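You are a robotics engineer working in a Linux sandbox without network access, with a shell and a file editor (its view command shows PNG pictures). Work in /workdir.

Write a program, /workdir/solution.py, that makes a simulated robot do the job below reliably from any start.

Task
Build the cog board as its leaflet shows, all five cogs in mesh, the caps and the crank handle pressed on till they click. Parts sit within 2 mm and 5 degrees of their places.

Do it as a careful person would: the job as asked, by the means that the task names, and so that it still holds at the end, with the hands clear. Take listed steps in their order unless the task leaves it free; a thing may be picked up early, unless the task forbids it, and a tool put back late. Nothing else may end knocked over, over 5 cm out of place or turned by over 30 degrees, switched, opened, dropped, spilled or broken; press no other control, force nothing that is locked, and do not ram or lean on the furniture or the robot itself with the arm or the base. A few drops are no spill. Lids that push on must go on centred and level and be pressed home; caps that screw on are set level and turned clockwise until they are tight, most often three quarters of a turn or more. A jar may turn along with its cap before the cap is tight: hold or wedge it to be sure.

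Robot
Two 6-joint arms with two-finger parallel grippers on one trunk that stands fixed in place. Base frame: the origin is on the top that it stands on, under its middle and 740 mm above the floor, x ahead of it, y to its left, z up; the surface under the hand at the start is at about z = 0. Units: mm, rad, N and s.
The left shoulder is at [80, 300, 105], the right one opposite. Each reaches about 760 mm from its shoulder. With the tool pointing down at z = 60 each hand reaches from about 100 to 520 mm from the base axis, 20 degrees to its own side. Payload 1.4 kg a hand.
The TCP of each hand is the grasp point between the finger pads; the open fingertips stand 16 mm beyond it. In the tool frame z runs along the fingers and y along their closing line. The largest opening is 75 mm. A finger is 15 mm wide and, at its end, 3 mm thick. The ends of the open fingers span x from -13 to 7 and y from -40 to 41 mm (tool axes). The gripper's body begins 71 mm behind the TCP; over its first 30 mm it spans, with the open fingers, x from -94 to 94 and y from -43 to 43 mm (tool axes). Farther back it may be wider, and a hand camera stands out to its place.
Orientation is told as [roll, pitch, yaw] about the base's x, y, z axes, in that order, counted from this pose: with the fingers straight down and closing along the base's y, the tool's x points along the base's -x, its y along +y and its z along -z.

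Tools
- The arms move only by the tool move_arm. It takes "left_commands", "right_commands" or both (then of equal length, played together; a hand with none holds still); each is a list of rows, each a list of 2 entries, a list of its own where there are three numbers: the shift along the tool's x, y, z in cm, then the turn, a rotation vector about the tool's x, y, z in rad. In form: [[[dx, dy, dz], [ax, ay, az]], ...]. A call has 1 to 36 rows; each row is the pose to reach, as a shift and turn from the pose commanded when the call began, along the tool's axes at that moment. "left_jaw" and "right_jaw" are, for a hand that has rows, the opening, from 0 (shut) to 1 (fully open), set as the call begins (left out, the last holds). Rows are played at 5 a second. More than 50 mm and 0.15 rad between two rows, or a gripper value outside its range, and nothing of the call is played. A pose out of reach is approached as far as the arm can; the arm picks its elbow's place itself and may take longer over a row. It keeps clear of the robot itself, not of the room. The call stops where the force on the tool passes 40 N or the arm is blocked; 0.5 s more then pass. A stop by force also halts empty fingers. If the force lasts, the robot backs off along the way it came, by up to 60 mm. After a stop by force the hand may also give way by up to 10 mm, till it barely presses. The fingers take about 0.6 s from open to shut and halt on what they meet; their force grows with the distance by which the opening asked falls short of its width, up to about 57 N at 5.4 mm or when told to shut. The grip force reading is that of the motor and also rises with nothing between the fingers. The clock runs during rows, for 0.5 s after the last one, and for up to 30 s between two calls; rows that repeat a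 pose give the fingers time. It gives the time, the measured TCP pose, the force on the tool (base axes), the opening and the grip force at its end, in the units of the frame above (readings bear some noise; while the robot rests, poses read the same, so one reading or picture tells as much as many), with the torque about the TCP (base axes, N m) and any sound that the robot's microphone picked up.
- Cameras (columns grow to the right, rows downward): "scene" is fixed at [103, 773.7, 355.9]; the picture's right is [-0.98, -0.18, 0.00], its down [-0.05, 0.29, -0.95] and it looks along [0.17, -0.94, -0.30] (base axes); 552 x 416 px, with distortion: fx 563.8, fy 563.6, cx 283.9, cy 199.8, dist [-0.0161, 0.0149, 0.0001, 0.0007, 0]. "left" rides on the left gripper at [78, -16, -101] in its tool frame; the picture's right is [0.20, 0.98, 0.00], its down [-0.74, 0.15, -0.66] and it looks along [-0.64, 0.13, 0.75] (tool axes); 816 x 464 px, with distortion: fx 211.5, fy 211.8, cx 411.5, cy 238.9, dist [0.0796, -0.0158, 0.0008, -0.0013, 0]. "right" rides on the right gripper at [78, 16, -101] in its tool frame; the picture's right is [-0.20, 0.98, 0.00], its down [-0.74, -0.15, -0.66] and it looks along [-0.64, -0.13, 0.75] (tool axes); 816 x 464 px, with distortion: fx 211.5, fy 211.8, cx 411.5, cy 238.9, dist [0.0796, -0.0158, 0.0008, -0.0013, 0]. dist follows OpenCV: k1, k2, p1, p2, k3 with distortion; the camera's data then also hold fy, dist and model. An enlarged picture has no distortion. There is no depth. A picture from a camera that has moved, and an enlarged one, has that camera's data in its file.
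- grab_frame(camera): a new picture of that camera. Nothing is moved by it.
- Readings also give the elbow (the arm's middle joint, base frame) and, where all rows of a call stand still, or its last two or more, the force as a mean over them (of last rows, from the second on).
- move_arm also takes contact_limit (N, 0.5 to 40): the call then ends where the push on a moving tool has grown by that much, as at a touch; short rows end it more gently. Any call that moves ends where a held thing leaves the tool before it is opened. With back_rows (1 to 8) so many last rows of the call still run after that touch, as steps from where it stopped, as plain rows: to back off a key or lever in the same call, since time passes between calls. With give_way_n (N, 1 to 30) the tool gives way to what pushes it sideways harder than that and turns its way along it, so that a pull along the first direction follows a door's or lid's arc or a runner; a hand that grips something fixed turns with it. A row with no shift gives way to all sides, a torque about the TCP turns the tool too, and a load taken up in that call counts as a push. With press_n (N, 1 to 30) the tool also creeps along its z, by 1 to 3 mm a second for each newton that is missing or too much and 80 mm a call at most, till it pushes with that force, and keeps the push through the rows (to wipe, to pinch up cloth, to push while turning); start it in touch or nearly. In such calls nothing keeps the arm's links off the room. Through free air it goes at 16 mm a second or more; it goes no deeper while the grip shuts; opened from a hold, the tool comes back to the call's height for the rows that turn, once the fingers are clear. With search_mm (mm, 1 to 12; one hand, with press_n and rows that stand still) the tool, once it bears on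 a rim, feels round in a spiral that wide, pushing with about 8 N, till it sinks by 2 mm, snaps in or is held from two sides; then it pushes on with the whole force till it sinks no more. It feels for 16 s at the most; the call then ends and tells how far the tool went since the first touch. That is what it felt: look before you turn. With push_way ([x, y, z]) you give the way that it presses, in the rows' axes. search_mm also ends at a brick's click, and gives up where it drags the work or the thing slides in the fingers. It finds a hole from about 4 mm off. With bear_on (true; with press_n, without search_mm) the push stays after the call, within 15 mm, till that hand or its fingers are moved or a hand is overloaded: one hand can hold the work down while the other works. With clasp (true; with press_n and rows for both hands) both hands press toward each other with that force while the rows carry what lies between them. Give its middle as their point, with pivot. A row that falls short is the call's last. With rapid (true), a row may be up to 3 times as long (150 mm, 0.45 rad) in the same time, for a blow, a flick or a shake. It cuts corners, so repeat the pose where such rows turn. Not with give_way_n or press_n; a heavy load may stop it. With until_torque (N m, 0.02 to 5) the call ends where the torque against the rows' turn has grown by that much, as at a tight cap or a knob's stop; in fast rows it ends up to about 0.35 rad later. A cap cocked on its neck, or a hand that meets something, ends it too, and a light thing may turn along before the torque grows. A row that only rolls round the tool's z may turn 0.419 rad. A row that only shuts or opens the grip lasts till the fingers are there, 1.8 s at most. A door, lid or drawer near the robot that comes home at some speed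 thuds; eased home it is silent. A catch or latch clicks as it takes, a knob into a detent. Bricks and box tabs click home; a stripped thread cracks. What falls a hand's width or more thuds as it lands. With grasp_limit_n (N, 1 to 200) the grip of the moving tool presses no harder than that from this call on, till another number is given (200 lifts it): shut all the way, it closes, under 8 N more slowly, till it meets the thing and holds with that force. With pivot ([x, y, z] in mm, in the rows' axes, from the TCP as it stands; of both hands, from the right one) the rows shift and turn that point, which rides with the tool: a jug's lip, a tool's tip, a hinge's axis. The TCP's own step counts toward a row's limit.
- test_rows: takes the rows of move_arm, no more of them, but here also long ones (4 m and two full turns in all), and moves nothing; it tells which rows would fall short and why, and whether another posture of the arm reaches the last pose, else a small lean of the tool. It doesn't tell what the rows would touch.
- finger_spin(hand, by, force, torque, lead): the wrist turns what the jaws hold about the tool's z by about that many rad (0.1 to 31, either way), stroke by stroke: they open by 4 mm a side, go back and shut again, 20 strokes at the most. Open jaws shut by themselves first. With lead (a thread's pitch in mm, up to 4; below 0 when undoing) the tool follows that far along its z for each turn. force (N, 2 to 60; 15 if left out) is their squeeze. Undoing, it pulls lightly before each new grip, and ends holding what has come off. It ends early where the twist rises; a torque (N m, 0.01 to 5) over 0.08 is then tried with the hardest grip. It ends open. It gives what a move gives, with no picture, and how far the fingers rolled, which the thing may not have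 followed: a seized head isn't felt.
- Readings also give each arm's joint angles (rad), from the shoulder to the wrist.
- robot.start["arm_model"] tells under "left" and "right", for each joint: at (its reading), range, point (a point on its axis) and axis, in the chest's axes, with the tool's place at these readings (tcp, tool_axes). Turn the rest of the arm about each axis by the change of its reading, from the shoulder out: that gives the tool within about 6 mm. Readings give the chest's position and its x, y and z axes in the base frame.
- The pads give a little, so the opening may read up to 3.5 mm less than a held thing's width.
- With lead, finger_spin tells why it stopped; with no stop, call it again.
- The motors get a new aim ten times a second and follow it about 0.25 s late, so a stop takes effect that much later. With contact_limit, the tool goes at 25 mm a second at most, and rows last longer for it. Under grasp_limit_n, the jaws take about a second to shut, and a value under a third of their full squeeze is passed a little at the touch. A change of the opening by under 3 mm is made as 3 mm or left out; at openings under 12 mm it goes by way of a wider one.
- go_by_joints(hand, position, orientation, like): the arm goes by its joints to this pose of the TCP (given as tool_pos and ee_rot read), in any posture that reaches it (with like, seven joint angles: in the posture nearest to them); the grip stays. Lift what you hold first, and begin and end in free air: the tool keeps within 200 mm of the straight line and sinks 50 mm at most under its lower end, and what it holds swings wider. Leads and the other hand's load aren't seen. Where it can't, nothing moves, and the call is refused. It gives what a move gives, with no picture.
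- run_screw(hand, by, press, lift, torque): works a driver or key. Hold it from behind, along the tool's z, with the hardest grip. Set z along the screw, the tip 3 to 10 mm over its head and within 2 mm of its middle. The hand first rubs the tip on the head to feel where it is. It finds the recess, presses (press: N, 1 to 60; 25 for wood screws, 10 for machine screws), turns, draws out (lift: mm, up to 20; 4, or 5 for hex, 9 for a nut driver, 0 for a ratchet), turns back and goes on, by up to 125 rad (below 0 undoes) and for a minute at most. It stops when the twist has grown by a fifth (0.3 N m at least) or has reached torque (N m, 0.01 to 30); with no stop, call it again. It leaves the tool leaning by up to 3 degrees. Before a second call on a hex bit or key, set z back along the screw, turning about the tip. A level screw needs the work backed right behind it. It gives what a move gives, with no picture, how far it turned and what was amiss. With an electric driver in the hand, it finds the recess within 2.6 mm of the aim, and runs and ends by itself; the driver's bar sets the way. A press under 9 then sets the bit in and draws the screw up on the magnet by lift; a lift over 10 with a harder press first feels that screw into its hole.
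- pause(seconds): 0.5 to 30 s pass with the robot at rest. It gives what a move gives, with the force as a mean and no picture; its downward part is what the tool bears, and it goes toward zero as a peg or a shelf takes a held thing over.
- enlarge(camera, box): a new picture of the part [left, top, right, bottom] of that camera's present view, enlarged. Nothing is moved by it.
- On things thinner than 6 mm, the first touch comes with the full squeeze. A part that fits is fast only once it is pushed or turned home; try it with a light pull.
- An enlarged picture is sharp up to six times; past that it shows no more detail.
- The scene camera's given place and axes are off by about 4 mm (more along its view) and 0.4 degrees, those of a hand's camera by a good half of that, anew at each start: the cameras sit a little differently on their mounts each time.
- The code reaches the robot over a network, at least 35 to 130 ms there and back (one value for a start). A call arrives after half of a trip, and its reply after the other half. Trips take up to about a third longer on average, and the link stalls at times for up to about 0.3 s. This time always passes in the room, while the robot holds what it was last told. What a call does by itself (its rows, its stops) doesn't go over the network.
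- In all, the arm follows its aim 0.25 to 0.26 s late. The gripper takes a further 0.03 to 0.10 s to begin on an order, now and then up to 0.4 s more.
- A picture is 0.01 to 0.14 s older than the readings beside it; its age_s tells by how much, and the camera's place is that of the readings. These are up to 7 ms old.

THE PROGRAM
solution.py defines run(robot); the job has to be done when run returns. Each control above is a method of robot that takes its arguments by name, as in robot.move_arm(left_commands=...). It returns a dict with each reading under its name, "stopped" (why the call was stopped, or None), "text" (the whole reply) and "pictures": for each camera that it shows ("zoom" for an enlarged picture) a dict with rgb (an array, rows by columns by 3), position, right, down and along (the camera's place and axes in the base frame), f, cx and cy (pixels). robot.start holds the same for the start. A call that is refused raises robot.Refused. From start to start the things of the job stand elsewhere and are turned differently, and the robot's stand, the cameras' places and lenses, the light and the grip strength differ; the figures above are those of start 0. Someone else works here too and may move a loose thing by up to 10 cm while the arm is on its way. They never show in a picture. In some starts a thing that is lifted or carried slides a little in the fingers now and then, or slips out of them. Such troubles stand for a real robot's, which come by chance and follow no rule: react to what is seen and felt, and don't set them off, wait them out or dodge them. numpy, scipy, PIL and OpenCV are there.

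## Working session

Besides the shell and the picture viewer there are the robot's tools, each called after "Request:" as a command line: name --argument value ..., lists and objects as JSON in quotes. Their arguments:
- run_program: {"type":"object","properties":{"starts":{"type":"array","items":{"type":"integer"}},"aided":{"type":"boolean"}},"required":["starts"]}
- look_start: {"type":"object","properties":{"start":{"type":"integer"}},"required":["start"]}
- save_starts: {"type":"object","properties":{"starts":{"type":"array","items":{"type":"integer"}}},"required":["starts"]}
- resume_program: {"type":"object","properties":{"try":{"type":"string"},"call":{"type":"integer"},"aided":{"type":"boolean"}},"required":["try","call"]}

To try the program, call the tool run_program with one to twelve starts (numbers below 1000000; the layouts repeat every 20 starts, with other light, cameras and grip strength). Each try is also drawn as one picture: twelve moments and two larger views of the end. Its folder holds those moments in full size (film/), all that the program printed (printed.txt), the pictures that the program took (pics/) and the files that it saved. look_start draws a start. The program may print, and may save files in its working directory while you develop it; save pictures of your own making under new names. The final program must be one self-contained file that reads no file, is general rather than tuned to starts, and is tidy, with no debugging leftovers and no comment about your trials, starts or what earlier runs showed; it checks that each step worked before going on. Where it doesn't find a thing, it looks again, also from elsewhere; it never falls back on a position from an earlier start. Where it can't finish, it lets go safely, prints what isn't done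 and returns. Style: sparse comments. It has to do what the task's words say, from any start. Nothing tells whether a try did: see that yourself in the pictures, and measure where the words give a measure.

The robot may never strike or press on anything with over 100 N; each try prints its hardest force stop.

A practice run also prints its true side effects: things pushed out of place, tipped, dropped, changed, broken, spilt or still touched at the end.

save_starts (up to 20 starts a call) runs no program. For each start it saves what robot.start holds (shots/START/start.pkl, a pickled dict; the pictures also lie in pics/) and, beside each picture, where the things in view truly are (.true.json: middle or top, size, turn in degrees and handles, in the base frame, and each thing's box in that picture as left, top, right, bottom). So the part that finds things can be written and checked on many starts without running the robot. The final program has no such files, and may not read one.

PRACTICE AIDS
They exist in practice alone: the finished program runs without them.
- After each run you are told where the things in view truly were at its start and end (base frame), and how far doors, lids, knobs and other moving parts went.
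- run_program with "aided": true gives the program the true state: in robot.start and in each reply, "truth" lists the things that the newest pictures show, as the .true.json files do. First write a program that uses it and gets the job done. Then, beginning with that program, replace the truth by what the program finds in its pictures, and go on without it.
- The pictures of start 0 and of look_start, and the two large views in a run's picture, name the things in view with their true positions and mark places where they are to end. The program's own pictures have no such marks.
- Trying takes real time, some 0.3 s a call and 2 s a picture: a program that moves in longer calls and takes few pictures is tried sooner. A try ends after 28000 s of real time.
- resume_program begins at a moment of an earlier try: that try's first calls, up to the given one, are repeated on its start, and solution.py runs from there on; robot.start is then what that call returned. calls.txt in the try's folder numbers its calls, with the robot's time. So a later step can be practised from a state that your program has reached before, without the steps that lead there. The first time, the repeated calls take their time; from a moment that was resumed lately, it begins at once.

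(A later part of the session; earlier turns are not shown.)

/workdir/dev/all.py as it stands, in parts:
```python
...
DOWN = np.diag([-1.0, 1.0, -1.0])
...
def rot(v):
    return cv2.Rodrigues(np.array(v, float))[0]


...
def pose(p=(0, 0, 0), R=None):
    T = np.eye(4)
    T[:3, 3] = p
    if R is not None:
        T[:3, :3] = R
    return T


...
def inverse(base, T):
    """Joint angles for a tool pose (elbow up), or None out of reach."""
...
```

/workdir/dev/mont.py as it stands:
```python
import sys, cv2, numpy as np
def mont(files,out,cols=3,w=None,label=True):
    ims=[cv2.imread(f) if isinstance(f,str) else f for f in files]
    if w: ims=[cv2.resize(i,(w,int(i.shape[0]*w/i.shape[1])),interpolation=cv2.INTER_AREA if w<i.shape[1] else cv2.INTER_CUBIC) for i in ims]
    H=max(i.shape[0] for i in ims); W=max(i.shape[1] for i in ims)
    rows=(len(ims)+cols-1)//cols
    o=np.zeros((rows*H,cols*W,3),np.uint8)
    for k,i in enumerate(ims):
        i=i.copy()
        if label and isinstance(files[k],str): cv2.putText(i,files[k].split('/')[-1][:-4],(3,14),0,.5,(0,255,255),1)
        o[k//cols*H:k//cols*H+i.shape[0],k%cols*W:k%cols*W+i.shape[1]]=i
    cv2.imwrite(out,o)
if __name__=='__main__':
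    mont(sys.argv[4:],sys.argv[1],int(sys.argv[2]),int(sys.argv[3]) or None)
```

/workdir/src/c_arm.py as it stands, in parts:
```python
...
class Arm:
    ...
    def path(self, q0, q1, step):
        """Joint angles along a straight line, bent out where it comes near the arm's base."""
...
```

```bash
cd /workdir && cat dev/lib.py | head -60; cat > /tmp/a.py <<'E'
import pickle,numpy as np
np.set_printoptions(precision=3,suppress=True,linewidth=200)
s,c=pickle.load(open('/workdir/runs/017_start4/rec.pkl','rb'))
for i in range(268,277):
    n,kw,o=c[i]
    print(i+1,n,{k:(len(v) if isinstance(v,list) else v) for k,v in kw.items()},o.get('time_s'),o.get('right_tool_pos'),o.get('right_joint angles'),o.get('right_ft_force'),o.get('right_moment'),o['stopped'])
    if i==270: print(np.array([np.r_[a,b] for a,b in kw['right_commands']]))
E
python3 /tmp/a.py
```

```text
import sys,pickle,glob,time,json
sys.path.insert(0,'/workdir/dev')
exec(compile(''.join(open(f).read() for f in sorted(glob.glob('/workdir/src/[a-z]_*.py'))),'/workdir/dev/all.py','exec'))
open('/workdir/dev/all.py','w').write(''.join(open(f).read() for f in sorted(glob.glob('/workdir/src/[a-z]_*.py'))))
_D["save"]=False
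from mont import mont
np.set_printoptions(precision=2,suppress=True,linewidth=220)
def draw(v,items,k=1,blockers=()):
    im=cv2.resize(np.clip(v.image,0,255).astype(np.uint8),None,fx=k,fy=k,interpolation=cv2.INTER_CUBIC)
    for mesh,T in items:
        P,u,n=mesh.outline(v,T); u=u[~hidden(apply(T,P),blockers,1)]
        for p in u: cv2.circle(im,tuple(np.round(((p+.5)*k-.5)*16).astype(int)),12,(0,255,255),-1,cv2.LINE_AA,4)
    return im[...,::-1].copy()
class Run:
    def __init__(s,d):
        d=glob.glob('/workdir/runs/%s*'%d)[0]; s.d=d; s.name=d.split('/')[-1]
        s.start,s.calls=pickle.load(open(d+'/rec.pkl','rb')); s.fits=pickle.load(open(d+'/fits.pkl','rb'))
        s.gain={k:white_balance(s.start['pictures'][k]) for k in ('left','right')}
    def pic(s,src):
        p=s.calls[src[0]][2]['pictures'][src[1]]; return {**p,'rgb':cv2.imdecode(p['png'],1)}
    def view(s,src): return View(s.pic(src),s.gain[src[2]])
    def layers(s,f):
        out=[]
        for m,c in zip(f['meshes'],f['colours']):
            M=Mesh.__new__(Mesh); M.__dict__=m; out.append((M,c))
        return out
    def refit(s,f,layers=None,**kw):
        views=[s.view(v) for v in f['views']]
        return views,Fit(views,layers or s.layers(f),f['prior'],f['cov'],f['blockers'],f['reaches'],**{**f['kw'],**kw})
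def resid(v,layers,T,blockers,k=2,crop=True,margin=0.6):
    im=cv2.resize(np.clip(v.image,0,255).astype(np.uint8),None,fx=k,fy=k,interpolation=cv2.INTER_CUBIC)[...,::-1].copy()
    U=[]
    for mesh,colour in layers:
        P,u,n=mesh.outline(v,T); X=apply(T,P); free=~hidden(X,blockers,margin); u,n,X=u[free],n[free],X[free]
        if not len(u): continue
        U.append(u)
        off,ok=v.edges(u,n,max(1.5,0.7*v.f/np.median(X[:,2])),colour,True)
        for p,m,o,good,x in zip(u,n,off,ok,X):
            c=(0,0,255) if not good else (0,255,0) if abs(o)*x[2]/v.f<0.3+0.6*x[2]/v.f else (0,255,255)
            cv2.circle(im,tuple(np.round(((p+(m*o if good else 0)+.5)*k-.5)*16).astype(int)),16,c,-1,cv2.LINE_AA,4)
    if crop and U:
        U=np.vstack(U); a=np.maximum((U.min(0)-15)*k,0).astype(int); b=((U.max(0)+15)*k).astype(int); im=im[a[1]:b[1],a[0]:b[0]]
    return im
269 move_arm {'right_commands': 4, 'right_jaw': 0.4} 337.5 [276.4, -241.8, 65.4] [0.237, -0.244, 0.0, 2.265, 0.852, 1.552, 0.063] [1.0, 0.7, -0.3] [0.01, 0.0, 0.01] None
270 move_arm {'right_commands': 8} 339.7 [276.5, -241.7, 109.0] [0.237, -0.272, 0.0, 2.11, 1.028, 1.552, 0.063] [-0.1, 0.0, -0.7] [0.0, -0.03, -0.02] None
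271 move_arm {'right_commands': 15, 'right_jaw': 0.4533333333333333} 343.5 [433.0, -474.6, 111.2] [-0.478, 0.602, 0.0, 1.08, 1.34, 1.614, 0.583] [-3.9, 1.4, -1.3] [0.0, -0.05, 0.06] None
[[ -0.631  -1.538   0.327   0.03    0.017   0.1  ]
 [ -1.157  -3.164   0.66    0.059   0.033   0.199]
 [ -1.816  -4.555   0.783   0.078   0.039   0.283]
 [ -2.392  -6.028   0.915   0.097   0.045   0.367]
 [ -3.049  -7.419   1.034   0.114   0.05    0.444]
 [ -3.625  -8.89    1.173   0.13    0.055   0.521]
 [ -4.281 -10.283   1.288   0.145   0.061   0.592]
 [ -4.854 -11.748   1.432   0.16    0.066   0.662]
 [ -6.081 -14.602   1.692   0.186   0.076   0.792]
 [ -7.304 -17.452   1.953   0.21    0.086   0.912]
 [ -8.522 -20.296   2.215   0.233   0.096   1.024]
 [ -9.736 -23.133   2.477   0.254   0.106   1.129]
 [-10.942 -25.961   2.741   0.274   0.116   1.227]
 [-10.942 -25.961   2.741   0.274   0.116   1.227]
 [-10.942 -25.961   2.741   0.274   0.116   1.227]]
272 move_arm {'right_commands': 4, 'right_jaw': 0.5173333333333333} 344.9 [432.6, -474.7, 111.4] [-0.48, 0.6, 0.0, 1.082, 1.34, 1.613, 0.581] [1.0, -1.3, 0.5] [0.01, 0.02, -0.04] None
273 move_arm {'right_commands': 4} 346.3 [431.9, -473.4, 115.7] [-0.478, 0.6, 0.0, 1.063, 1.361, 1.613, 0.583] [-1.0, 0.9, -1.4] [0.03, -0.03, 0.01] None
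274 go_by_joints {'hand': 'right', 'position': 3, 'orientation': 3} 347.1 [431.3, -473.2, 115.8] [-0.478, 0.6, 0.0, 1.065, 1.363, 1.613, 0.583] [0.1, 0.5, 0.6] [0.02, 0.0, 0.01] None
275 move_arm {'right_commands': 8, 'right_jaw': 1.0} 349.3 [238.9, -389.7, 140.3] [-0.496, -0.079, 0.0, 1.847, 1.403, 1.536, 0.002] [0.8, -0.9, 1.2] [0.0, -0.02, -0.03] None
276 move_arm {'right_commands': 15, 'right_jaw': 0.4533333333333333} 353.0 [439.1, -471.2, 114.3] [-0.541, 0.637, 0.0, 1.031, 1.482, 1.532, 1.299] [-3.6, 1.5, -2.0] [-0.01, -0.04, 0.02] None
277 grab_frame {'camera': 'right'} None None None None None None
```

Request:
run_program --starts '[13,14,17,18,28,39]'

```text
start 13: the program ran to its end; ended at 539 s after 436 calls; force stops 0; side effects: none; picture: runs/018_start13/film.png
truly, at the start (base frame, mm): cog board middle [290.0, -30.0, 29.0], turned -90.0 degrees; red cog middle [275.0, 250.0, 17.0], turned 142.0 degrees; yellow cog middle [188.0, -309.0, 13.0], turned -108.0 degrees; blue cog middle [405.0, 245.0, 17.0], turned 68.0 degrees; green cog middle [271.0, -352.0, 17.0], turned -80.0 degrees; orange cog middle [356.0, -272.0, 17.0], turned -6.0 degrees; white peg cap middle [250.0, 337.0, 13.0], turned -90.0 degrees; white peg cap middle [310.0, 337.0, 13.0], turned -90.0 degrees; white peg cap middle [370.0, 337.0, 13.0], turned -90.0 degrees; white peg cap middle [356.0, -362.0, 13.0], turned -90.0 degrees; white peg cap middle [439.0, -268.0, 13.0], turned -90.0 degrees; purple crank handle middle [439.0, -358.0, 27.0], turned -90.0 degrees; big cog tray middle [340.0, 275.0, 6.0], turned -90.0 degrees; small cog tray middle [351.0, -312.0, 6.0], turned -90.0 degrees; cog board leaflet middle [599.0, 82.0, 133.0], turned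 -92.0 degrees
truly, at the end (base frame, mm): cog board middle [290.0, -30.0, 29.0], turned -90.0 degrees; red cog middle [281.0, 60.0, 34.0], turned -90.0 degrees; yellow cog middle [309.0, 7.0, 34.0], turned 18.0 degrees; blue cog middle [282.0, -41.0, 34.0], turned 19.0 degrees; green cog middle [314.0, -93.0, 34.0], turned 31.0 degrees; orange cog middle [286.0, -141.0, 34.0], turned 40.0 degrees; white peg cap middle [310.0, 7.0, 57.0], turned -163.0 degrees; white peg cap middle [282.0, -41.0, 57.0], turned -162.0 degrees; white peg cap middle [281.0, 61.0, 57.0], turned -131.0 degrees; white peg cap middle [286.0, -142.0, 57.0], turned -82.0 degrees; white peg cap middle [314.0, -93.0, 57.0], turned -94.0 degrees; purple crank handle middle [281.0, 34.0, 56.0], turned 1.0 degrees; small cog tray middle [351.0, -312.0, 6.0], turned -90.0 degrees; big cog tray middle [340.0, 275.0, 6.0], turned -90.0 degrees
the left arm was stopped: stopped in row 5 (left hand): the held thing left the tool; the commanded pose is now the measured one
the red cog has slipped out
the cap over the green cog missed its pin
The cog board is built.
calls 436 cpu 22

start 14: the program ran to its end; ended at 436 s after 370 calls; force stops 0; side effects: none; picture: runs/018_start14/film.png
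truly, at the start (base frame, mm): cog board middle [290.0, -30.0, 29.0], turned -90.0 degrees; red cog middle [275.0, 250.0, 17.0], turned 142.0 degrees; yellow cog middle [278.0, -294.0, 17.0], turned -150.0 degrees; blue cog middle [405.0, 245.0, 17.0], turned 68.0 degrees; green cog middle [167.0, -309.0, 13.0], turned 99.0 degrees; orange cog middle [369.0, -297.0, 17.0], turned -2.0 degrees; white peg cap middle [250.0, 337.0, 13.0], turned -90.0 degrees; white peg cap middle [310.0, 337.0, 13.0], turned -90.0 degrees; white peg cap middle [370.0, 337.0, 13.0], turned -90.0 degrees; white peg cap middle [375.0, -387.0, 13.0], turned -86.0 degrees; white peg cap middle [451.0, -287.0, 13.0], turned -86.0 degrees; purple crank handle middle [458.0, -376.0, 27.0], turned -86.0 degrees; big cog tray middle [340.0, 275.0, 6.0], turned -90.0 degrees; small cog tray middle [367.0, -338.0, 6.0], turned -86.0 degrees; cog board leaflet middle [596.0, 71.0, 133.0], turned -89.0 degrees
truly, at the end (base frame, mm): cog board middle [290.0, -30.0, 29.0], turned -90.0 degrees; red cog middle [281.0, 61.0, 34.0], turned -90.0 degrees; yellow cog middle [310.0, 7.0, 34.0], turned -76.0 degrees; blue cog middle [281.0, -41.0, 34.0], turned 23.0 degrees; green cog middle [314.0, -93.0, 34.0], turned 99.0 degrees; orange cog middle [286.0, -142.0, 34.0], turned 42.0 degrees; white peg cap middle [310.0, 7.0, 57.0], turned -162.0 degrees; white peg cap middle [282.0, -41.0, 57.0], turned -160.0 degrees; white peg cap middle [281.0, 61.0, 57.0], turned -128.0 degrees; white peg cap middle [286.0, -142.0, 57.0], turned -40.0 degrees; white peg cap middle [314.0, -93.0, 57.0], turned 46.0 degrees; purple crank handle middle [280.0, 34.0, 56.0], turned -2.0 degrees; small cog tray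 middle [367.0, -338.0, 6.0], turned -86.0 degrees; big cog tray middle [340.0, 275.0, 6.0], turned -90.0 degrees
truly, parts that move: posting box door turns from 0 (shut) to 110 (open) degrees: 0 at the start, 0 to 0 on the way, 0 at the end
The cog board is built.
calls 370 cpu 20

start 17: the program ran to its end; ended at 438 s after 382 calls; force stops 0; side effects: none; picture: runs/018_start17/film.png
truly, at the start (base frame, mm): cog board middle [290.0, 20.0, 29.0], turned -90.0 degrees; red cog middle [275.0, 300.0, 17.0], turned 142.0 degrees; yellow cog middle [151.0, -248.0, 13.0], turned -69.0 degrees; blue cog middle [405.0, 295.0, 17.0], turned 68.0 degrees; green cog middle [265.0, -318.0, 17.0], turned -16.0 degrees; orange cog middle [378.0, -250.0, 17.0], turned -14.0 degrees; white peg cap middle [250.0, 387.0, 13.0], turned -90.0 degrees; white peg cap middle [310.0, 387.0, 13.0], turned -90.0 degrees; white peg cap middle [370.0, 387.0, 13.0], turned -90.0 degrees; white peg cap middle [366.0, -339.0, 13.0], turned -98.0 degrees; white peg cap middle [461.0, -256.0, 13.0], turned -98.0 degrees; purple crank handle middle [449.0, -346.0, 27.0], turned -98.0 degrees; small cog tray middle [368.0, -289.0, 6.0], turned -98.0 degrees; big cog tray middle [340.0, 325.0, 6.0], turned -90.0 degrees; cog board leaflet middle [608.0, 125.0, 133.0], turned -91.0 degrees
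truly, at the end (base frame, mm): cog board middle [290.0, 20.0, 29.0], turned -90.0 degrees; red cog middle [281.0, 111.0, 34.0], turned -90.0 degrees; yellow cog middle [309.0, 57.0, 34.0], turned -119.0 degrees; blue cog middle [282.0, 9.0, 34.0], turned 21.0 degrees; green cog middle [314.0, -43.0, 34.0], turned 64.0 degrees; orange cog middle [286.0, -91.0, 34.0], turned 12.0 degrees; white peg cap middle [310.0, 57.0, 57.0], turned -163.0 degrees; white peg cap middle [281.0, 111.0, 57.0], turned -148.0 degrees; white peg cap middle [282.0, 9.0, 57.0], turned -163.0 degrees; white peg cap middle [286.0, -92.0, 57.0], turned -59.0 degrees; purple crank handle middle [281.0, 84.0, 56.0], turned -19.0 degrees; big cog tray middle [340.0, 325.0, 6.0], turned -90.0 degrees; small cog tray middle [368.0, -289.0, 6.0], turned -98.0 degrees
The cog board is built.
calls 382 cpu 20

start 18: the program ran to its end; ended at 440 s after 342 calls; force stops 0; side effects: none; picture: runs/018_start18/film.png
truly, at the start (base frame, mm): cog board middle [240.0, 20.0, 29.0], turned -90.0 degrees; red cog middle [225.0, 300.0, 17.0], turned 142.0 degrees; yellow cog middle [210.0, -244.0, 17.0], turned -154.0 degrees; blue cog middle [355.0, 295.0, 17.0], turned 68.0 degrees; green cog middle [228.0, -348.0, 17.0], turned 158.0 degrees; orange cog middle [300.0, -254.0, 17.0], turned -6.0 degrees; white peg cap middle [200.0, 387.0, 13.0], turned -90.0 degrees; white peg cap middle [260.0, 387.0, 13.0], turned -90.0 degrees; white peg cap middle [320.0, 387.0, 13.0], turned -90.0 degrees; white peg cap middle [300.0, -344.0, 13.0], turned -90.0 degrees; white peg cap middle [383.0, -248.0, 13.0], turned -90.0 degrees; purple crank handle middle [383.0,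 -338.0, 27.0], turned -90.0 degrees; small cog tray middle [295.0, -294.0, 6.0], turned -90.0 degrees; big cog tray middle [290.0, 325.0, 6.0], turned -90.0 degrees; cog board leaflet middle [555.0, 132.0, 133.0], turned -88.0 degrees
truly, at the end (base frame, mm): cog board middle [240.0, 20.0, 29.0], turned -90.0 degrees; red cog middle [231.0, 111.0, 34.0], turned -91.0 degrees; yellow cog middle [260.0, 58.0, 34.0], turned -73.0 degrees; blue cog middle [231.0, 9.0, 34.0], turned 21.0 degrees; green cog middle [264.0, -43.0, 34.0], turned -80.0 degrees; orange cog middle [236.0, -91.0, 34.0], turned 41.0 degrees; white peg cap middle [231.0, 111.0, 57.0], turned 180.0 degrees; white peg cap middle [260.0, 57.0, 57.0], turned -171.0 degrees; white peg cap middle [232.0, 9.0, 57.0], turned -161.0 degrees; white peg cap middle [236.0, -92.0, 57.0], turned -20.0 degrees; purple crank handle middle [230.0, 84.0, 56.0], turned -2.0 degrees; big cog tray middle [290.0, 325.0, 6.0], turned -90.0 degrees; small cog tray middle [295.0, -294.0, 6.0], turned -90.0 degrees; cog board leaflet middle [555.0, 132.0, 133.0], turned -88.0 degrees
The cog board is built.
calls 342 cpu 19

start 28: the program ran to its end; ended at 452 s after 379 calls; force stops 0; side effects: none; picture: runs/018_start28/film.png
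truly, at the start (base frame, mm): cog board middle [240.0, 70.0, 29.0], turned -90.0 degrees; red cog middle [225.0, 350.0, 17.0], turned 142.0 degrees; yellow cog middle [221.0, -192.0, 17.0], turned -160.0 degrees; blue cog middle [355.0, 345.0, 17.0], turned 68.0 degrees; green cog middle [217.0, -282.0, 17.0], turned -86.0 degrees; orange cog middle [310.0, -211.0, 17.0], turned -12.0 degrees; white peg cap middle [200.0, 437.0, 13.0], turned -90.0 degrees; white peg cap middle [260.0, 437.0, 13.0], turned -90.0 degrees; white peg cap middle [320.0, 437.0, 13.0], turned -90.0 degrees; white peg cap middle [301.0, -301.0, 13.0], turned -96.0 degrees; white peg cap middle [393.0, -215.0, 13.0], turned -96.0 degrees; purple crank handle middle [384.0, -304.0, 27.0], turned -96.0 degrees; small cog tray middle [301.0, -251.0, 6.0], turned -96.0 degrees; big cog tray middle [290.0, 375.0, 6.0], turned -90.0 degrees; cog board leaflet middle [540.0, 172.0, 133.0], turned -91.0 degrees
truly, at the end (base frame, mm): cog board middle [240.0, 70.0, 29.0], turned -90.0 degrees; red cog middle [231.0, 160.0, 34.0], turned -24.0 degrees; yellow cog middle [260.0, 107.0, 34.0], turned -73.0 degrees; blue cog middle [232.0, 59.0, 34.0], turned -5.0 degrees; green cog middle [264.0, 7.0, 34.0], turned -9.0 degrees; orange cog middle [236.0, -42.0, 34.0], turned 42.0 degrees; white peg cap middle [260.0, 107.0, 57.0], turned 176.0 degrees; white peg cap middle [232.0, 59.0, 57.0], turned -170.0 degrees; white peg cap middle [231.0, 161.0, 57.0], turned -158.0 degrees; white peg cap middle [236.0, -42.0, 57.0], turned -37.0 degrees; white peg cap middle [264.0, 7.0, 57.0], turned -35.0 degrees; purple crank handle middle [256.0, 150.0, 56.0], turned -16.0 degrees; big cog tray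 middle [290.0, 375.0, 6.0], turned -90.0 degrees; small cog tray middle [301.0, -251.0, 6.0], turned -96.0 degrees; cog board leaflet middle [540.0, 172.0, 133.0], turned -91.0 degrees
The cog board is built.
calls 379 cpu 21

start 39: the program ran to its end; ended at 430 s after 349 calls; force stops 0; side effects: none; picture: runs/018_start39/film.png
truly, at the start (base frame, mm): cog board middle [290.0, -230.0, 29.0], turned -90.0 degrees; red cog middle [275.0, 50.0, 17.0], turned 142.0 degrees; yellow cog middle [163.0, -495.0, 13.0], turned 155.0 degrees; blue cog middle [405.0, 45.0, 17.0], turned 68.0 degrees; green cog middle [49.0, -479.0, 13.0], turned -140.0 degrees; orange cog middle [364.0, -499.0, 17.0], turned 3.0 degrees; white peg cap middle [250.0, 137.0, 13.0], turned -90.0 degrees; white peg cap middle [310.0, 137.0, 13.0], turned -90.0 degrees; white peg cap middle [370.0, 137.0, 13.0], turned -90.0 degrees; white peg cap middle [378.0, -588.0, 13.0], turned -81.0 degrees; white peg cap middle [445.0, -481.0, 13.0], turned -81.0 degrees; purple crank handle middle [459.0, -570.0, 27.0], turned -81.0 degrees; small cog tray middle [365.0, -539.0, 6.0], turned -81.0 degrees; big cog tray middle [340.0, 75.0, 6.0], turned -90.0 degrees; cog board leaflet middle [595.0, -58.0, 133.0], turned -89.0 degrees
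truly, at the end (base frame, mm): cog board middle [290.0, -230.0, 29.0], turned -90.0 degrees; red cog middle [281.0, -140.0, 34.0], turned -90.0 degrees; yellow cog middle [309.0, -193.0, 34.0], turned 148.0 degrees; blue cog middle [281.0, -242.0, 34.0], turned 48.0 degrees; green cog middle [313.0, -293.0, 34.0], turned -80.0 degrees; orange cog middle [286.0, -341.0, 34.0], turned 41.0 degrees; white peg cap middle [310.0, -193.0, 57.0], turned -129.0 degrees; white peg cap middle [281.0, -139.0, 57.0], turned -110.0 degrees; white peg cap middle [282.0, -241.0, 57.0], turned -140.0 degrees; white peg cap middle [286.0, -342.0, 57.0], turned -51.0 degrees; white peg cap middle [314.0, -293.0, 57.0], turned -3.0 degrees; purple crank handle middle [281.0, -166.0, 56.0], turned 70.0 degrees; small cog tray middle [365.0, -539.0, 6.0], turned -81.0 degrees; big cog tray middle [340.0, 75.0, 6.0], turned -90.0 degrees
The cog board is built.
calls 349 cpu 20
```

```bash
cd /workdir && python3 dev/dig.py 018; d=runs/018_start28; sed -n '/===== red cog/,/===== blue/p' $d/log.txt | cut -c1-200; grep -n 'seat\|pin' $d/log.txt | cut -c1-160
```

```text
018_start13 snap 16,10,13,13,16,16 | eng 0.3,3.0,0.3,4.4,2.4,1.0,0.1,0.7,6.5,0.3,0.4,0.3 | maxcost 2.8 spots 0 | minq 0.91
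     [52 72s] REPLY stopped in row 5 (left hand): the held thing left the tool; the commanded pose is now the measured one ['stopped in row 5 (left hand): the held thing left the tool; the commanded pose is now the 
     [52 72s] SETBACK the left arm was stopped: stopped in row 5 (left hand): the held thing left the tool; the commanded pose is now the measured one
     [115 150s] load yellow cog 0.94 [191] surprise 4.6 [-0.53  0.45 -0.26  0.29 -0.08  7.76] [0.05 0.09 0.23]
     [115 150s] load yellow cog 0.94 [193] surprise 1.7 [-0.57  0.42 -0.19  0.34 -0.17  7.84] [0.05 0.1  0.24]
     [359 443s] SETBACK the cap over the green cog missed its pin
018_start14 snap 10,13,10,13,16,19 | eng 0.3,0.6,3.6,1.2,1.4,0.5,1.2,1.0,0.4,0.4,0.2 | maxcost 2.4 spots 0 | minq 0.86
018_start17 snap 13,13,13,13,13,13 | eng 0.9,1.1,0.6,0.6,0.5,0.4,0.5,1.2,0.1,0.1,0.2 | maxcost 5.1 spots 0 | minq 0.88
     [190 219s] load orange cog 0.95 [271] surprise 3.7 [-0.97 -0.2  -0.01 -0.68  0.21 -5.63] [0.04 0.06 0.19]
018_start18 snap 13,13,13,16,13,19 | eng 1.0,0.4,0.9,0.6,0.7,0.5,0.4,0.6,0.0,0.6,0.4 | maxcost 2.2 spots 0 | minq 0.84
018_start28 snap 13,16,13,13,13,19 | eng 0.5,0.7,0.8,0.5,0.6,0.0,1.0,0.7,0.1,0.5,0.4 | maxcost 3.8 spots 0 | minq 0.87
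018_start39 snap 13,16,13,16,16,25 | eng 0.5,0.5,1.1,1.2,0.5,0.3,0.2,0.4,0.4,0.2,0.3 | maxcost 2.5 spots 0 | minq 0.93
[36 50s] ===== red cog
[37 50s] route red cog 0.9 left 30 0.00 [224.39 348.18   2.  ]
[40 56s] measure red cog 0.97 [623] [224.29 349.73   3.85] lean 0.1 [0.02 0.05 0.13]
[40 56s] pin 6 [-0.5 -0.5  1. ]
[41 56s] route red cog 1.8 left 120 0.00 [224.29 349.73   3.85]
[44 62s] measure red cog 0.95 [611] [224.14 351.01   3.16] lean 0.3 [0.03 0.06 0.14]
[44 62s] pin 6 [-0.5  -0.5   0.83]
[47 64s] measure red cog 0.98 [540] [225.29 351.44   3.35] lean 0.2 [0.03 0.03 0.1 ]
[51 68s] grip red cog 19.60 [ 0.29  0.06 29.49]
[58 76s] load red cog 0.98 [363] surprise 1.1 [-1.19  0.02 -0.56  0.06 -0.09  0.12] [0.03 0.04 0.12]
[58 76s] board left True [485 283 161] [485 285 194] doubt 1.6 surprise 1.8 [0.02 0.05 0.06]
[58 76s] miss [-1.06  2.22 20.7 ]
[61 78s] load red cog 0.98 [404] surprise 0.1 [ 0.02 -0.02 -0.05  0.03 -0.01 -0.01] [0.03 0.04 0.11]
[61 78s] board left True [460 297 154] [460 299 167] doubt 1.2 surprise 1.6 [0.02 0.05 0.06]
[61 78s] miss [-2.62  1.54 -1.7 ]
[63 80s] settled [-7.16 89.01 67.12] peg [-9.08 90.8 ]
[64 82s] dipped -5.6 [-0.6 -0.5 -0.1]
[64 82s] engaged [-8.9  90.33 54.58]
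[65 83s] lower 45.6 0.00 [-8.36 89.87 45.36] lean 0.2 [ 0.3 -0.6  0.9]
[66 84s] lower 36.4 0.00 [-8.04 89.61 35.25] lean 0.2 [-0.1  0.1  1.4]
[67 86s] lower 26.3 0.00 [-8.02 89.62 25.2 ] lean 0.4 [-0.4  0.5  1.1]
[68 87s] lower 18.5 0.00 [-8.05 89.64 21.72] lean 0.2 [ 0.2 -1.   4.8]
[73 92s] board left True [556 334 167] [556 341 208] doubt 2.0 surprise 1.0 [0.02 0.04 0.06]
[73 92s] measure red cog 0.96 [678] [230.42 159.44  21.08] lean 0.1 [0.03 0.05 0.14]
[73 92s] pin 0 [-0.5 -0.5  2. ]
[73 92s] seat red cog [ 0.67 -0.54  0.08] lean 0.2 turn 0.1
[73 92s] ===== yellow cog
[75 92s] route yellow cog 1.8 right 15 0.30 [ 221.49 -198.65    2.  ]
[79 99s] measure yellow cog 0.97 [390] [ 222.93 -192.44    6.93] lean 0.7 [0.03 0.1  0.21]
[82 101s] measure yellow cog 0.97 [340] [ 224.2  -190.21    6.96] lean 0.8 [0.05 0.04 0.19]
[86 106s] grip yellow cog 20.60 [ 7.    0.01 30.15]
[89 111s] load yellow cog 0.97 [180] surprise 0.8 [-0.77 -0.2   0.2  -0.01  0.11 -0.03] [0.05 0.08 0.24]
[89 111s] board right True [370  73 127] [406  74 132] doubt 2.7 surprise 3.9 [0.04 0.07 0.12]
[89 111s] measure red cog 0.89 [258] [230.02 160.53  20.88] lean 0.5 [0.1  0.15 0.38]
[89 111s] pin 0 [0.5  0.58 1.08]
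[89 111s] seat red cog [ 0.3   0.1  -0.13] lean 0.6 turn 0.1
[89 111s] miss [ 3.29  2.31 26.88]
[92 113s] load yellow cog 0.97 [227] surprise 0.4 [-0.1   0.01  0.04 -0.1  -0.05 -0.05] [0.04 0.06 0.2 ]
[92 113s] board right True [416 114 101] [499 117 110] doubt 1.3 surprise 2.2 [0.03 0.06 0.09]
[92 113s] measure red cog 0.94 [212] [229.81 160.35  21.28] lean 0.5 [0.16 0.18 0.54]
[92 113s] pin 0 [0.5  0.67 1.17]
[92 113s] seat red cog [0.25 0.17 0.27] lean 0.6 turn 0.0
[92 113s] miss [ 0.66 -1.16 -7.14]
[95 115s] load yellow cog 0.98 [219] surprise 0.5 [-0.06  0.    0.05 -0.09 -0.17  0.06] [0.04 0.06 0.21]
[95 115s] board right True [403 120 108] [485 122 113] doubt 0.7 surprise 1.0 [0.03 0.05 0.09]
[95 115s] measure red cog 0.89 [217] [229.75 160.52  21.03] lean 0.4 [0.14 0.17 0.52]
[95 115s] pin 0 [0.5 0.5 1. ]
[95 115s] seat red cog [0.18 0.32 0.01] lean 0.4 turn 0.0
[95 115s] miss [ 0.43 -0.76 -3.36]
[96 116s] settled [19.99 37.28 63.64] peg [19.69 36.79]
[97 118s] dipped 3.5 [-1.5 -1.9 -0.7]
[98 119s] dipped 3.5 [-0.4  0.5  1.4]
[99 120s] dipped -2.0 [-1.1 -1.4 -0.1]
[99 120s] engaged [19.99 36.11 53.35]
[100 122s] lower 44.4 0.00 [19.98 36.49 44.63] lean 0.2 [2.8 3.4 0.6]
[101 123s] lower 35.6 0.00 [20.13 36.73 35.9 ] lean 0.2 [0.6 1.8 1.2]
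[102 124s] lower 26.9 0.00 [20.41 37.02 30.64] lean 0.2 [0.4 1.3 1.2]
[103 126s] lower 21.6 0.00 [20.65 37.16 23.67] lean 0.2 [1.5 1.  1.3]
[104 127s] lower 18.5 0.00 [19.77 36.94 21.38] lean 0.2 [0.2 2.1 5.8]
[109 132s] board right True [424  41 114] [438  41 119] doubt 2.0 surprise 1.9 [0.03 0.05 0.11]
[109 132s] measure yellow cog 0.92 [336] [257.98 106.81  21.24] lean 0.2 [0.05 0.14 0.28]
[109 132s] seat yellow cog [ 0.11 -0.13  0.24] lean 0.2 turn 0.4
[109 132s] ===== blue cog
31:[40 56s] pin 6 [-0.5 -0.5  1. ]
34:[44 62s] pin 6 [-0.5  -0.5   0.83]
52:[73 92s] pin 0 [-0.5 -0.5  2. ]
53:[73 92s] seat red cog [ 0.67 -0.54  0.08] lean 0.2 turn 0.1
62:[89 111s] pin 0 [0.5  0.58 1.08]
63:[89 111s] seat red cog [ 0.3   0.1  -0.13] lean 0.6 turn 0.1
68:[92 113s] pin 0 [0.5  0.67 1.17]
69:[92 113s] seat red cog [0.25 0.17 0.27] lean 0.6 turn 0.0
74:[95 115s] pin 0 [0.5 0.5 1. ]
75:[95 115s] seat red cog [0.18 0.32 0.01] lean 0.4 turn 0.0
89:[109 132s] seat yellow cog [ 0.11 -0.13  0.24] lean 0.2 turn 0.4
98:[120 150s] seat yellow cog [ 0.83 -0.51 -0.36] lean 0.5 turn -0.0
103:[123 152s] seat yellow cog [ 0.79 -0.49 -0.11] lean 0.2 turn -0.0
115:[135 166s] seat blue cog [ 0.71 -0.34 -0.11] lean 0.1 turn 0.2
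124:[148 183s] seat blue cog [ 1.19 -0.64  0.64] lean 1.7 turn 1.7
129:[151 185s] seat blue cog [ 1.69 -0.99 -0.21] lean 2.3 turn 0.5
142:[163 200s] seat green cog [ 0.24  0.85 -0.25] lean 0.4 turn 0.5
151:[179 217s] seat green cog [0.24 0.85 0.  ] lean 0.0 turn 0.0
156:[182 219s] seat green cog [0.24 0.85 0.  ] lean 0.0 turn 0.0
169:[196 235s] seat orange cog [ 0.07  0.16 -0.17] lean 0.3 turn 0.0
279:[352 420s] pin 0 [-0.04  0.    2.  ]
280:[352 420s] seat red cog [ 0.52 -0.26 -0.23] lean 0.2 turn -0.2
285:[355 423s] pin 0 [0.17 0.42 1.25]
286:[355 423s] seat red cog [ 0.59 -0.4   0.06] lean 0.1 turn 0.1
291:[358 424s] pin 0 [0.25 0.38 1.25]
292:[358 424s] seat red cog [ 0.63 -0.38  0.07] lean 0.1 turn 0.0
```

```bash
cd /workdir && d=runs/018_start13; sed -n '/===== red cog/,/===== yellow/p' $d/log.txt | cut -c1-260; grep -n -B22 -A3 'missed' $d/log.txt | cut -c1-200
```

```text
[36 51s] ===== red cog
[37 51s] route red cog 1.3 left 15 0.15 [275.3  249.96   2.  ]
[40 57s] measure red cog 0.98 [614] [275.21 251.67   3.39] lean 0.3 [0.02 0.06 0.12]
[40 57s] pin 6 [-0.5  -0.46  1.  ]
[41 57s] route red cog 2.0 left 270 0.00 [275.21 251.67   3.39]
[44 63s] measure red cog 0.98 [627] [274.4  250.64   4.12] lean 0.1 [0.02 0.05 0.13]
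[44 63s] pin 6 [-0.5 -0.5  1. ]
[47 66s] measure red cog 0.99 [562] [274.69 250.32   4.27] lean 0.1 [0.02 0.03 0.09]
[51 70s] grip red cog 20.70 [-0.11  0.06 29.76]
[52 72s] REPLY stopped in row 5 (left hand): the held thing left the tool; the commanded pose is now the measured one ['stopped in row 5 (left hand): the held thing left the tool; the commanded pose is now the measured one'] 0.00
[52 72s] SETBACK the left arm was stopped: stopped in row 5 (left hand): the held thing left the tool; the commanded pose is now the measured one
[59 82s] board left True [84 46 38] [86 47 41] doubt 2.1 surprise 1.6 [0.19 0.25 0.52]
[60 82s] route red cog 1.4 left 15 0.15 [282.47 248.53   2.  ]
[63 86s] measure red cog 0.99 [619] [281.69 248.8    2.93] lean 0.2 [0.02 0.06 0.12]
[63 86s] pin 6 [-0.5 -0.5  1. ]
[64 86s] route red cog 2.8 left 240 0.15 [281.69 248.8    2.93]
[67 93s] measure red cog 0.96 [614] [279.84 248.85   4.06] lean 0.1 [0.02 0.06 0.12]
[67 93s] pin 6 [-0.5 -0.5  1. ]
[70 96s] measure red cog 0.98 [509] [280.54 248.6    3.85] lean 0.1 [0.02 0.03 0.1 ]
[72 98s] grip red cog 20.70 [ 3.96  0.21 30.03]
[75 105s] load red cog 0.98 [338] surprise 0.6 [-0.08  0.    0.35 -0.04  0.11  0.24] [0.03 0.04 0.12]
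[75 105s] board left True [395 167 251] [397 167 274] doubt 2.3 surprise 1.8 [0.04 0.03 0.05]
[75 105s] miss [-2.49  0.93 22.14]
[78 108s] load red cog 0.94 [376] surprise 0.4 [-0.02 -0.03 -0.01  0.06 -0.03  0.06] [0.03 0.04 0.12]
[78 108s] board left True [403 197 247] [409 200 284] doubt 1.2 surprise 2.9 [0.04 0.03 0.05]
[78 108s] miss [ 0.11  1.47 -1.42]
[81 111s] settled [-7.91 89.79 65.43] peg [-9.18 90.85]
[82 112s] dipped 2.3 [-0.9 -0.1 -0.3]
[83 114s] dipped -9.2 [-1.2  1.2 -0.3]
[83 114s] engaged [-9.01 91.12 50.81]
[84 115s] lower 41.8 0.00 [-8.78 90.75 41.7 ] lean 0.1 [ 1.4 -1.3  1. ]
[85 116s] lower 32.7 0.00 [-8.04 90.09 34.84] lean 0.3 [-0.3  0.9  0.5]
[86 118s] lower 25.8 0.00 [-8.15 90.2  27.55] lean 0.2 [ 0.  -0.6  1.1]
[87 119s] lower 18.6 0.00 [-8.29 90.43 22.26] lean 0.2 [0.4 0.4 4.5]
[88 120s] lower 18.5 0.00 [-8.29 90.43 22.26] lean 0.2 [0.1 0.5 4.9]
[93 125s] board left True [566 339 278] [569 346 337] doubt 2.0 surprise 3.0 [0.03 0.03 0.05]
[93 125s] measure red cog 0.95 [682] [281.24  61.47  20.72] lean 0.2 [0.03 0.06 0.13]
[93 125s] pin 0 [-0.38 -0.38  2.  ]
[93 125s] seat red cog [ 0.93  0.3  -0.28] lean 0.2 turn -0.2
[93 125s] ===== yellow cog
228-[318 394s] REPLY None ['heard: snap'] 18.30
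229-[318 394s] press 13 [ -9.19 -10.12  46.47] [-0.9  0.9 12.8] ['heard: snap']
230-[321 398s] ===== cap over the green cog
231-[321 398s] route cap 2.2 right 0 0.30 [ 443.35 -266.14    2.  ]
232-[325 406s] measure cap 0.97 [158] [ 438.55 -266.75    5.67] lean 0.2 [0.07 0.23 0.39]
233-[327 409s] measure cap 0.90 [192] [ 438.3  -267.22    4.51] lean 0.3 [0.06 0.07 0.3 ]
234-[334 416s] grip cap 18.90 [ 3.96 -0.8  19.88]
235-[337 420s] load cap 0.94 [77] surprise 1.0 [-1.09  0.77  0.3   0.01  0.11 -0.03] [0.09 0.08 0.4 ]
236-[337 420s] board right True [439  59  37] [493  75  40] doubt 2.5 surprise 2.6 [0.07 0.06 0.1 ]
237-[337 420s] miss [-2.83  4.18 22.85]
238-[340 423s] load cap 0.95 [105] surprise 0.3 [ 0.    0.02 -0.05  0.06 -0.11 -0.37] [0.07 0.08 0.34]
239-[340 423s] board right True [401  52  22] [442  62  24] doubt 1.1 surprise 2.3 [0.07 0.06 0.06]
240-[340 423s] miss [ 0.27 -1.84 -3.22]
241-[352 434s] settled [ 22.87 -59.62  64.97] peg [ 23.77 -63.32]
242-[353 435s] dipped 16.3 [-1.5 -1.9  5.1]
243-[354 437s] dipped 15.2 [-2.8 -2.7  8. ]
244-[355 438s] dipped 9.3 [-3.4 -2.8  8.6]
245-[356 439s] dipped 8.1 [-3.4 -2.3  7.9]
246-[356 439s] engaged [ 21.27 -57.35  56.76]
247-[357 441s] lower 49.3 0.00 [ 22.04 -57.52  56.96] lean 1.1 [-2.4 -1.4 10. ]
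248-[358 442s] press 6 [ 21.68 -57.06  56.98] [0.7 0.2 7.2] []
249-[359 443s] press 10 [ 21.59 -56.98  56.96] [0.1 0.2 9.1] []
250:[359 443s] SETBACK the cap over the green cog missed its pin
251-[366 451s] load cap 0.94 [78] surprise 0.2 [ 0.01 -0.03 -0.15  0.04  0.1  -0.18] [0.09 0.08 0.4 ]
252-[366 451s] board right True [530  62  99] [532  64 104] doubt 2.4 surprise 2.3 [0.06 0.04 0.09]
253-[366 451s] miss [-1.31 -0.27 21.62]
```

View /workdir/runs/018_start28/film.png

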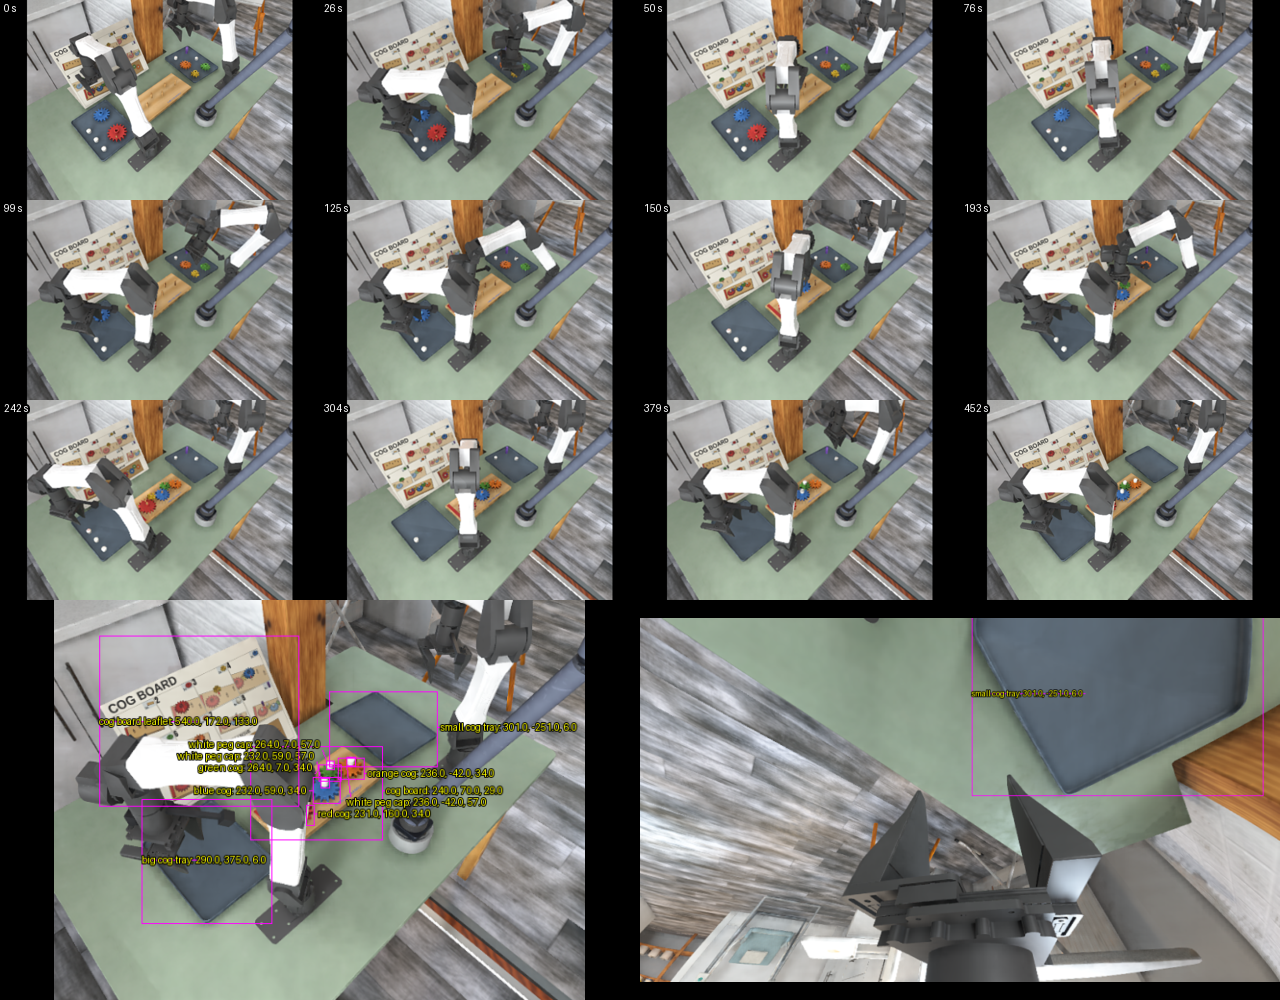

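```bash
cd /workdir && cat > dev/settles.py <<'E'
import pickle,sys,glob,re,numpy as np
sys.path.insert(0,'/workdir/dev')
from lib import *
np.set_printoptions(precision=1,suppress=True,linewidth=220)
d=glob.glob('/workdir/runs/%s'%sys.argv[1])[0]; a,b=int(sys.argv[2]),int(sys.argv[3])
s,c=pickle.load(open(d+'/rec.pkl','rb'))
aim={}; q={}
for i,(n,kw,o) in enumerate(c):
    if n=='go_by_joints':
        side=kw['hand']; aim[side]=pose(kw['position'],Rotation.from_euler('xyz',kw['orientation']).as_matrix()@DOWN)
    elif n=='move_arm':
        side='left' if 'left_commands' in kw else 'right'
        r=kw[side+'_commands'][-1]; aim[side]=aim[side]@pose(np.array(r[0])*10,rot(r[1]))
    else: continue
    base=np.array([60,300*(1 if side=='left' else -1),105.])
    T=pose(o[side+'_tool_pos'],Rotation.from_euler('xyz',o[side+'_ee_rot']).as_matrix()@DOWN)
    qq=inverse(base,T)
    if a<=i+1<=b: print(i+1,side[0],len(kw.get(side+'_commands',[])),'lead before',(inverse(base,aim[side])-q[side])*1e3,'moved',(qq-q[side])*1e3,'lag',(inverse(base,aim[side])-qq)*1e3,T[:3,3])
    q[side]=qq
E
python3 dev/settles.py 018_start13 338 357; grep -n 'settled\|engaged\|dipped\|miss' runs/018_start13/log.txt | cut -c1-120 | head -70
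```

```text
338 r 6 lead before [ -39.9    4.7  124.6 -129.6    2.3  -21.6] moved [ -24.3  -16.4  125.5 -131.2   -3.4  -12.6] lag [-15.5  21.1  -0.9   1.6   5.7  -9. ] [307.2 -90.3  85.6]
341 r 1 lead before [ -1.3  -0.7 -41.3  33.1   3.1 -40.4] moved [  4.   -0.2 -10.4   9.2   1.1 -23.5] lag [ -5.3  -0.5 -30.9  23.9   1.9 -16.9] [306.2 -87.9  88.4]
342 r 1 lead before [  0.   -0.    0.    0.   -0.  -23.6] moved [  2.9  -1.2   0.6  -1.6  -0.3 -11.2] lag [ -2.9   1.2  -0.6   1.6   0.3 -12.5] [305.5 -86.7  88.7]
343 r 1 lead before [ 0.  -0.   0.   0.  -0.  32.2] moved [ 5.4  1.8 -0.9 -3.4  0.4 14.7] lag [-5.4 -1.8  0.9  3.4 -0.4 17.4] [305.5 -85.2  88.5]
344 r 1 lead before [ 0.  -0.   0.  17.5 -0.  49.8] moved [ 5.3 -1.1  1.4 -2.8 -0.2 36.3] lag [-5.3  1.1 -1.4 20.4  0.2 13.5] [305.6 -85.   88.4]
345 r 1 lead before [-26.4  -0.    0.   24.8  -0.  -38.4] moved [ -6.4  -0.1   0.4   2.    0.  -18.4] lag [-20.    0.1  -0.4  22.7  -0.  -20. ] [306.  -86.3  88.3]
346 r 1 lead before [  0.   -0.    0.   26.6 -30.8 -51. ] moved [  7.9  -0.3  -0.2   1.5 -24.2 -37.3] lag [ -7.9   0.3   0.2  25.1  -6.6 -13.7] [305.7 -86.3  88.2]
347 r 1 lead before [ 0.  -0.   0.  27.8 -0.  28.4] moved [ 4.9  0.3 -0.4  3.4 -1.1 15. ] lag [-4.9 -0.3  0.4 24.4  1.1 13.4] [304.6 -86.2  88. ]
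348 r 1 lead before [-36.2  -0.    0.    0.   47.1  39.9] moved [-11.7  -1.2   2.4  -3.9  19.7  26. ] lag [-24.5   1.2  -2.4   3.9  27.4  14. ] [305.9 -87.3  88. ]
349 r 1 lead before [  0.   -0.    0.    0.  -22.9 -45. ] moved [ 10.7   2.2  -2.5  -7.7 -20.4 -36. ] lag [-10.7  -2.2   2.5   7.7  -2.5  -9. ] [306.8 -84.4  88.3]
350 r 1 lead before [-35.4  -0.    0.   27.5  44.5  41.8] moved [-16.2  -0.7   1.4  -1.1  26.2  23.5] lag [-19.2   0.7  -1.4  28.7  18.4  18.4] [308.  -86.   88.4]
351 r 1 lead before [ 0.  -0.   0.  36.  -0.  37.7] moved [ 5.7 -1.3  1.5  8.2  1.2 25.5] lag [-5.7  1.3 -1.5 27.8 -1.2 12.2] [305.5 -86.8  87.9]
352 r 1 lead before [ 0.  -0.   0.  29.3 -0.  18.9] moved [ 9.8  0.8  1.6  1.1 -2.1  4.9] lag [-9.8 -0.8 -1.6 28.2  2.1 14. ] [303.2 -85.3  87.1]
353 r 4 lead before [ 0.  63.7  0.   0.  -0.  -0. ] moved [ 5.3 26.   0.7 -2.7  1.7  0.5] lag [-5.3 37.7 -0.7  2.7 -1.7 -0.5] [301.8 -83.9  79.1]
354 r 4 lead before [ 0.  45.1  0.   0.  -0.  -0. ] moved [  8.4   1.1  -1.   -0.  -11.5  -1.3] lag [-8.4 44.   1.   0.  11.5  1.3] [301.4 -83.1  78.9]
355 r 4 lead before [ 0. 50.  0.  0. -0. -0.] moved [ 4.1  5.9 -6.5  4.8 -6.6  0.8] lag [-4.1 44.2  6.5 -4.8  6.6 -0.8] [301.7 -82.6  78.7]
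356 r 4 lead before [ 0.  50.2  0.   0.  -0.  -0. ] moved [ 4.2  1.2 -0.1 -3.  -7.1 -0.2] lag [-4.2 49.   0.1  3.   7.1  0.2] [302.1 -82.   78.4]
357 r 3 lead before [-41.7  39.5  16.9 -18.4  52.6  20.9] moved [-20.    0.8  -1.6   0.4  28.   11.3] lag [-21.7  38.7  18.6 -18.7  24.6   9.6] [304.  -83.5  78.9]
48:[75 105s] miss [-2.49  0.93 22.14]
51:[78 108s] miss [ 0.11  1.47 -1.42]
52:[81 111s] settled [-7.91 89.79 65.43] peg [-9.18 90.85]
53:[82 112s] dipped 2.3 [-0.9 -0.1 -0.3]
54:[83 114s] dipped -9.2 [-1.2  1.2 -0.3]
55:[83 114s] engaged [-9.01 91.12 50.81]
76:[115 150s] miss [-3.26  0.11 23.43]
82:[118 152s] miss [ 0.06  2.23 -4.75]
83:[127 161s] settled [21.12 37.55 64.16] peg [19.64 36.6 ]
84:[128 162s] dipped 5.1 [-0.3  0.   0.4]
85:[129 164s] dipped -3.8 [-0.6 -0.8  1. ]
86:[129 164s] engaged [19.28 39.55 54.27]
104:[151 195s] miss [-2.39 -4.15 23.22]
109:[154 197s] miss [ 1.95 -0.16 -4.05]
110:[156 200s] settled [ -8.05 -11.88  60.08] peg [ -8.57 -11.5 ]
111:[157 201s] dipped 1.6 [-0.6  1.8  0.2]
112:[157 201s] engaged [ -8.29 -11.44  56.65]
129:[185 236s] miss [-6.91  2.49 21.26]
134:[188 238s] miss [-1.58 -0.5  -5.51]
135:[192 242s] settled [ 25.51 -61.62  64.22] peg [ 23.92 -63.14]
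136:[193 244s] dipped 2.6 [ 0.2 -1.6 -0.1]
137:[194 245s] dipped -1.3 [-1.  -1.1  0.6]
138:[194 245s] engaged [ 24.12 -58.75  52.95]
155:[218 274s] miss [-4.1   3.74 19.54]
160:[221 276s] miss [ 0.79  0.48 -2.07]
161:[228 283s] settled [  -2.93 -110.68   66.39] peg [  -4.07 -111.57]
162:[229 284s] dipped -0.0 [-0.7 -0.8 -0.1]
163:[229 284s] engaged [  -4.35 -109.2    52.83]
178:[249 311s] miss [-4.52 -3.76 21.87]
181:[252 314s] miss [-0.44 -0.07 -1.  ]
182:[255 317s] settled [-7.65 89.16 66.33] peg [-9.12 90.75]
183:[256 318s] dipped 8.2 [-1.4  1.7  0.8]
184:[257 320s] dipped -3.7 [-0.5  1.2  1.6]
185:[257 320s] engaged [-9.74 91.57 53.29]
199:[278 345s] miss [ 0.3  -2.87 20.13]
202:[281 348s] miss [-0.58 -1.53 -4.52]
203:[288 354s] settled [20.16 36.05 61.2 ] peg [19.44 37.11]
204:[289 356s] dipped 1.0 [-1.4  1.   0.1]
205:[289 356s] engaged [19.39 37.14 53.45]
217:[306 380s] miss [-1.12 -2.82 22.76]
220:[309 382s] miss [-0.06 -2.75 -1.51]
221:[312 386s] settled [ -8.16 -12.23  63.6 ] peg [ -8.48 -11.5 ]
222:[313 387s] dipped 7.6 [-1.3  1.8 -1. ]
223:[314 389s] dipped -2.9 [-2.   3.2 -0.7]
224:[314 389s] engaged [ -8.81 -10.91  53.34]
237:[337 420s] miss [-2.83  4.18 22.85]
240:[340 423s] miss [ 0.27 -1.84 -3.22]
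241:[352 434s] settled [ 22.87 -59.62  64.97] peg [ 23.77 -63.32]
242:[353 435s] dipped 16.3 [-1.5 -1.9  5.1]
243:[354 437s] dipped 15.2 [-2.8 -2.7  8. ]
244:[355 438s] dipped 9.3 [-3.4 -2.8  8.6]
245:[356 439s] dipped 8.1 [-3.4 -2.3  7.9]
246:[356 439s] engaged [ 21.27 -57.35  56.76]
250:[359 443s] SETBACK the cap over the green cog missed its pin
253:[366 451s] miss [-1.31 -0.27 21.62]
256:[369 454s] miss [-1.33 -0.88 -2.31]
257:[371 456s] settled [ 24.68 -62.19  64.35] peg [ 23.77 -63.39]
258:[372 457s] dipped 4.9 [-1.1 -0.6  2. ]
259:[373 459s] dipped -14.3 [-0.7 -0.2  0.9]
260:[373 459s] engaged [ 23.88 -63.64  49.82]
273:[390 480s] miss [-2.77  6.25 23.09]
276:[393 482s] miss [2.03 0.13 1.55]
277:[398 487s] settled [  -2.63 -110.56   64.7 ] peg [  -4.1  -111.37]
278:[399 488s] dipped -4.1 [-0.6  0.6 -0.3]
279:[399 488s] engaged [  -4.49 -111.58   54.08]
296:[417 513s] miss [-5.54 -1.73 35.23]
302:[420 515s] miss [ 1.88 -0.52 -1.88]
303:[426 521s] settled [-8.52 64.98 44.45] peg [-8.52 64.43]
304:[427 522s] dipped 0.7 [-1.  -1.4 -0.1]
305:[427 522s] engaged [-8.83 64.46 41.64]
```

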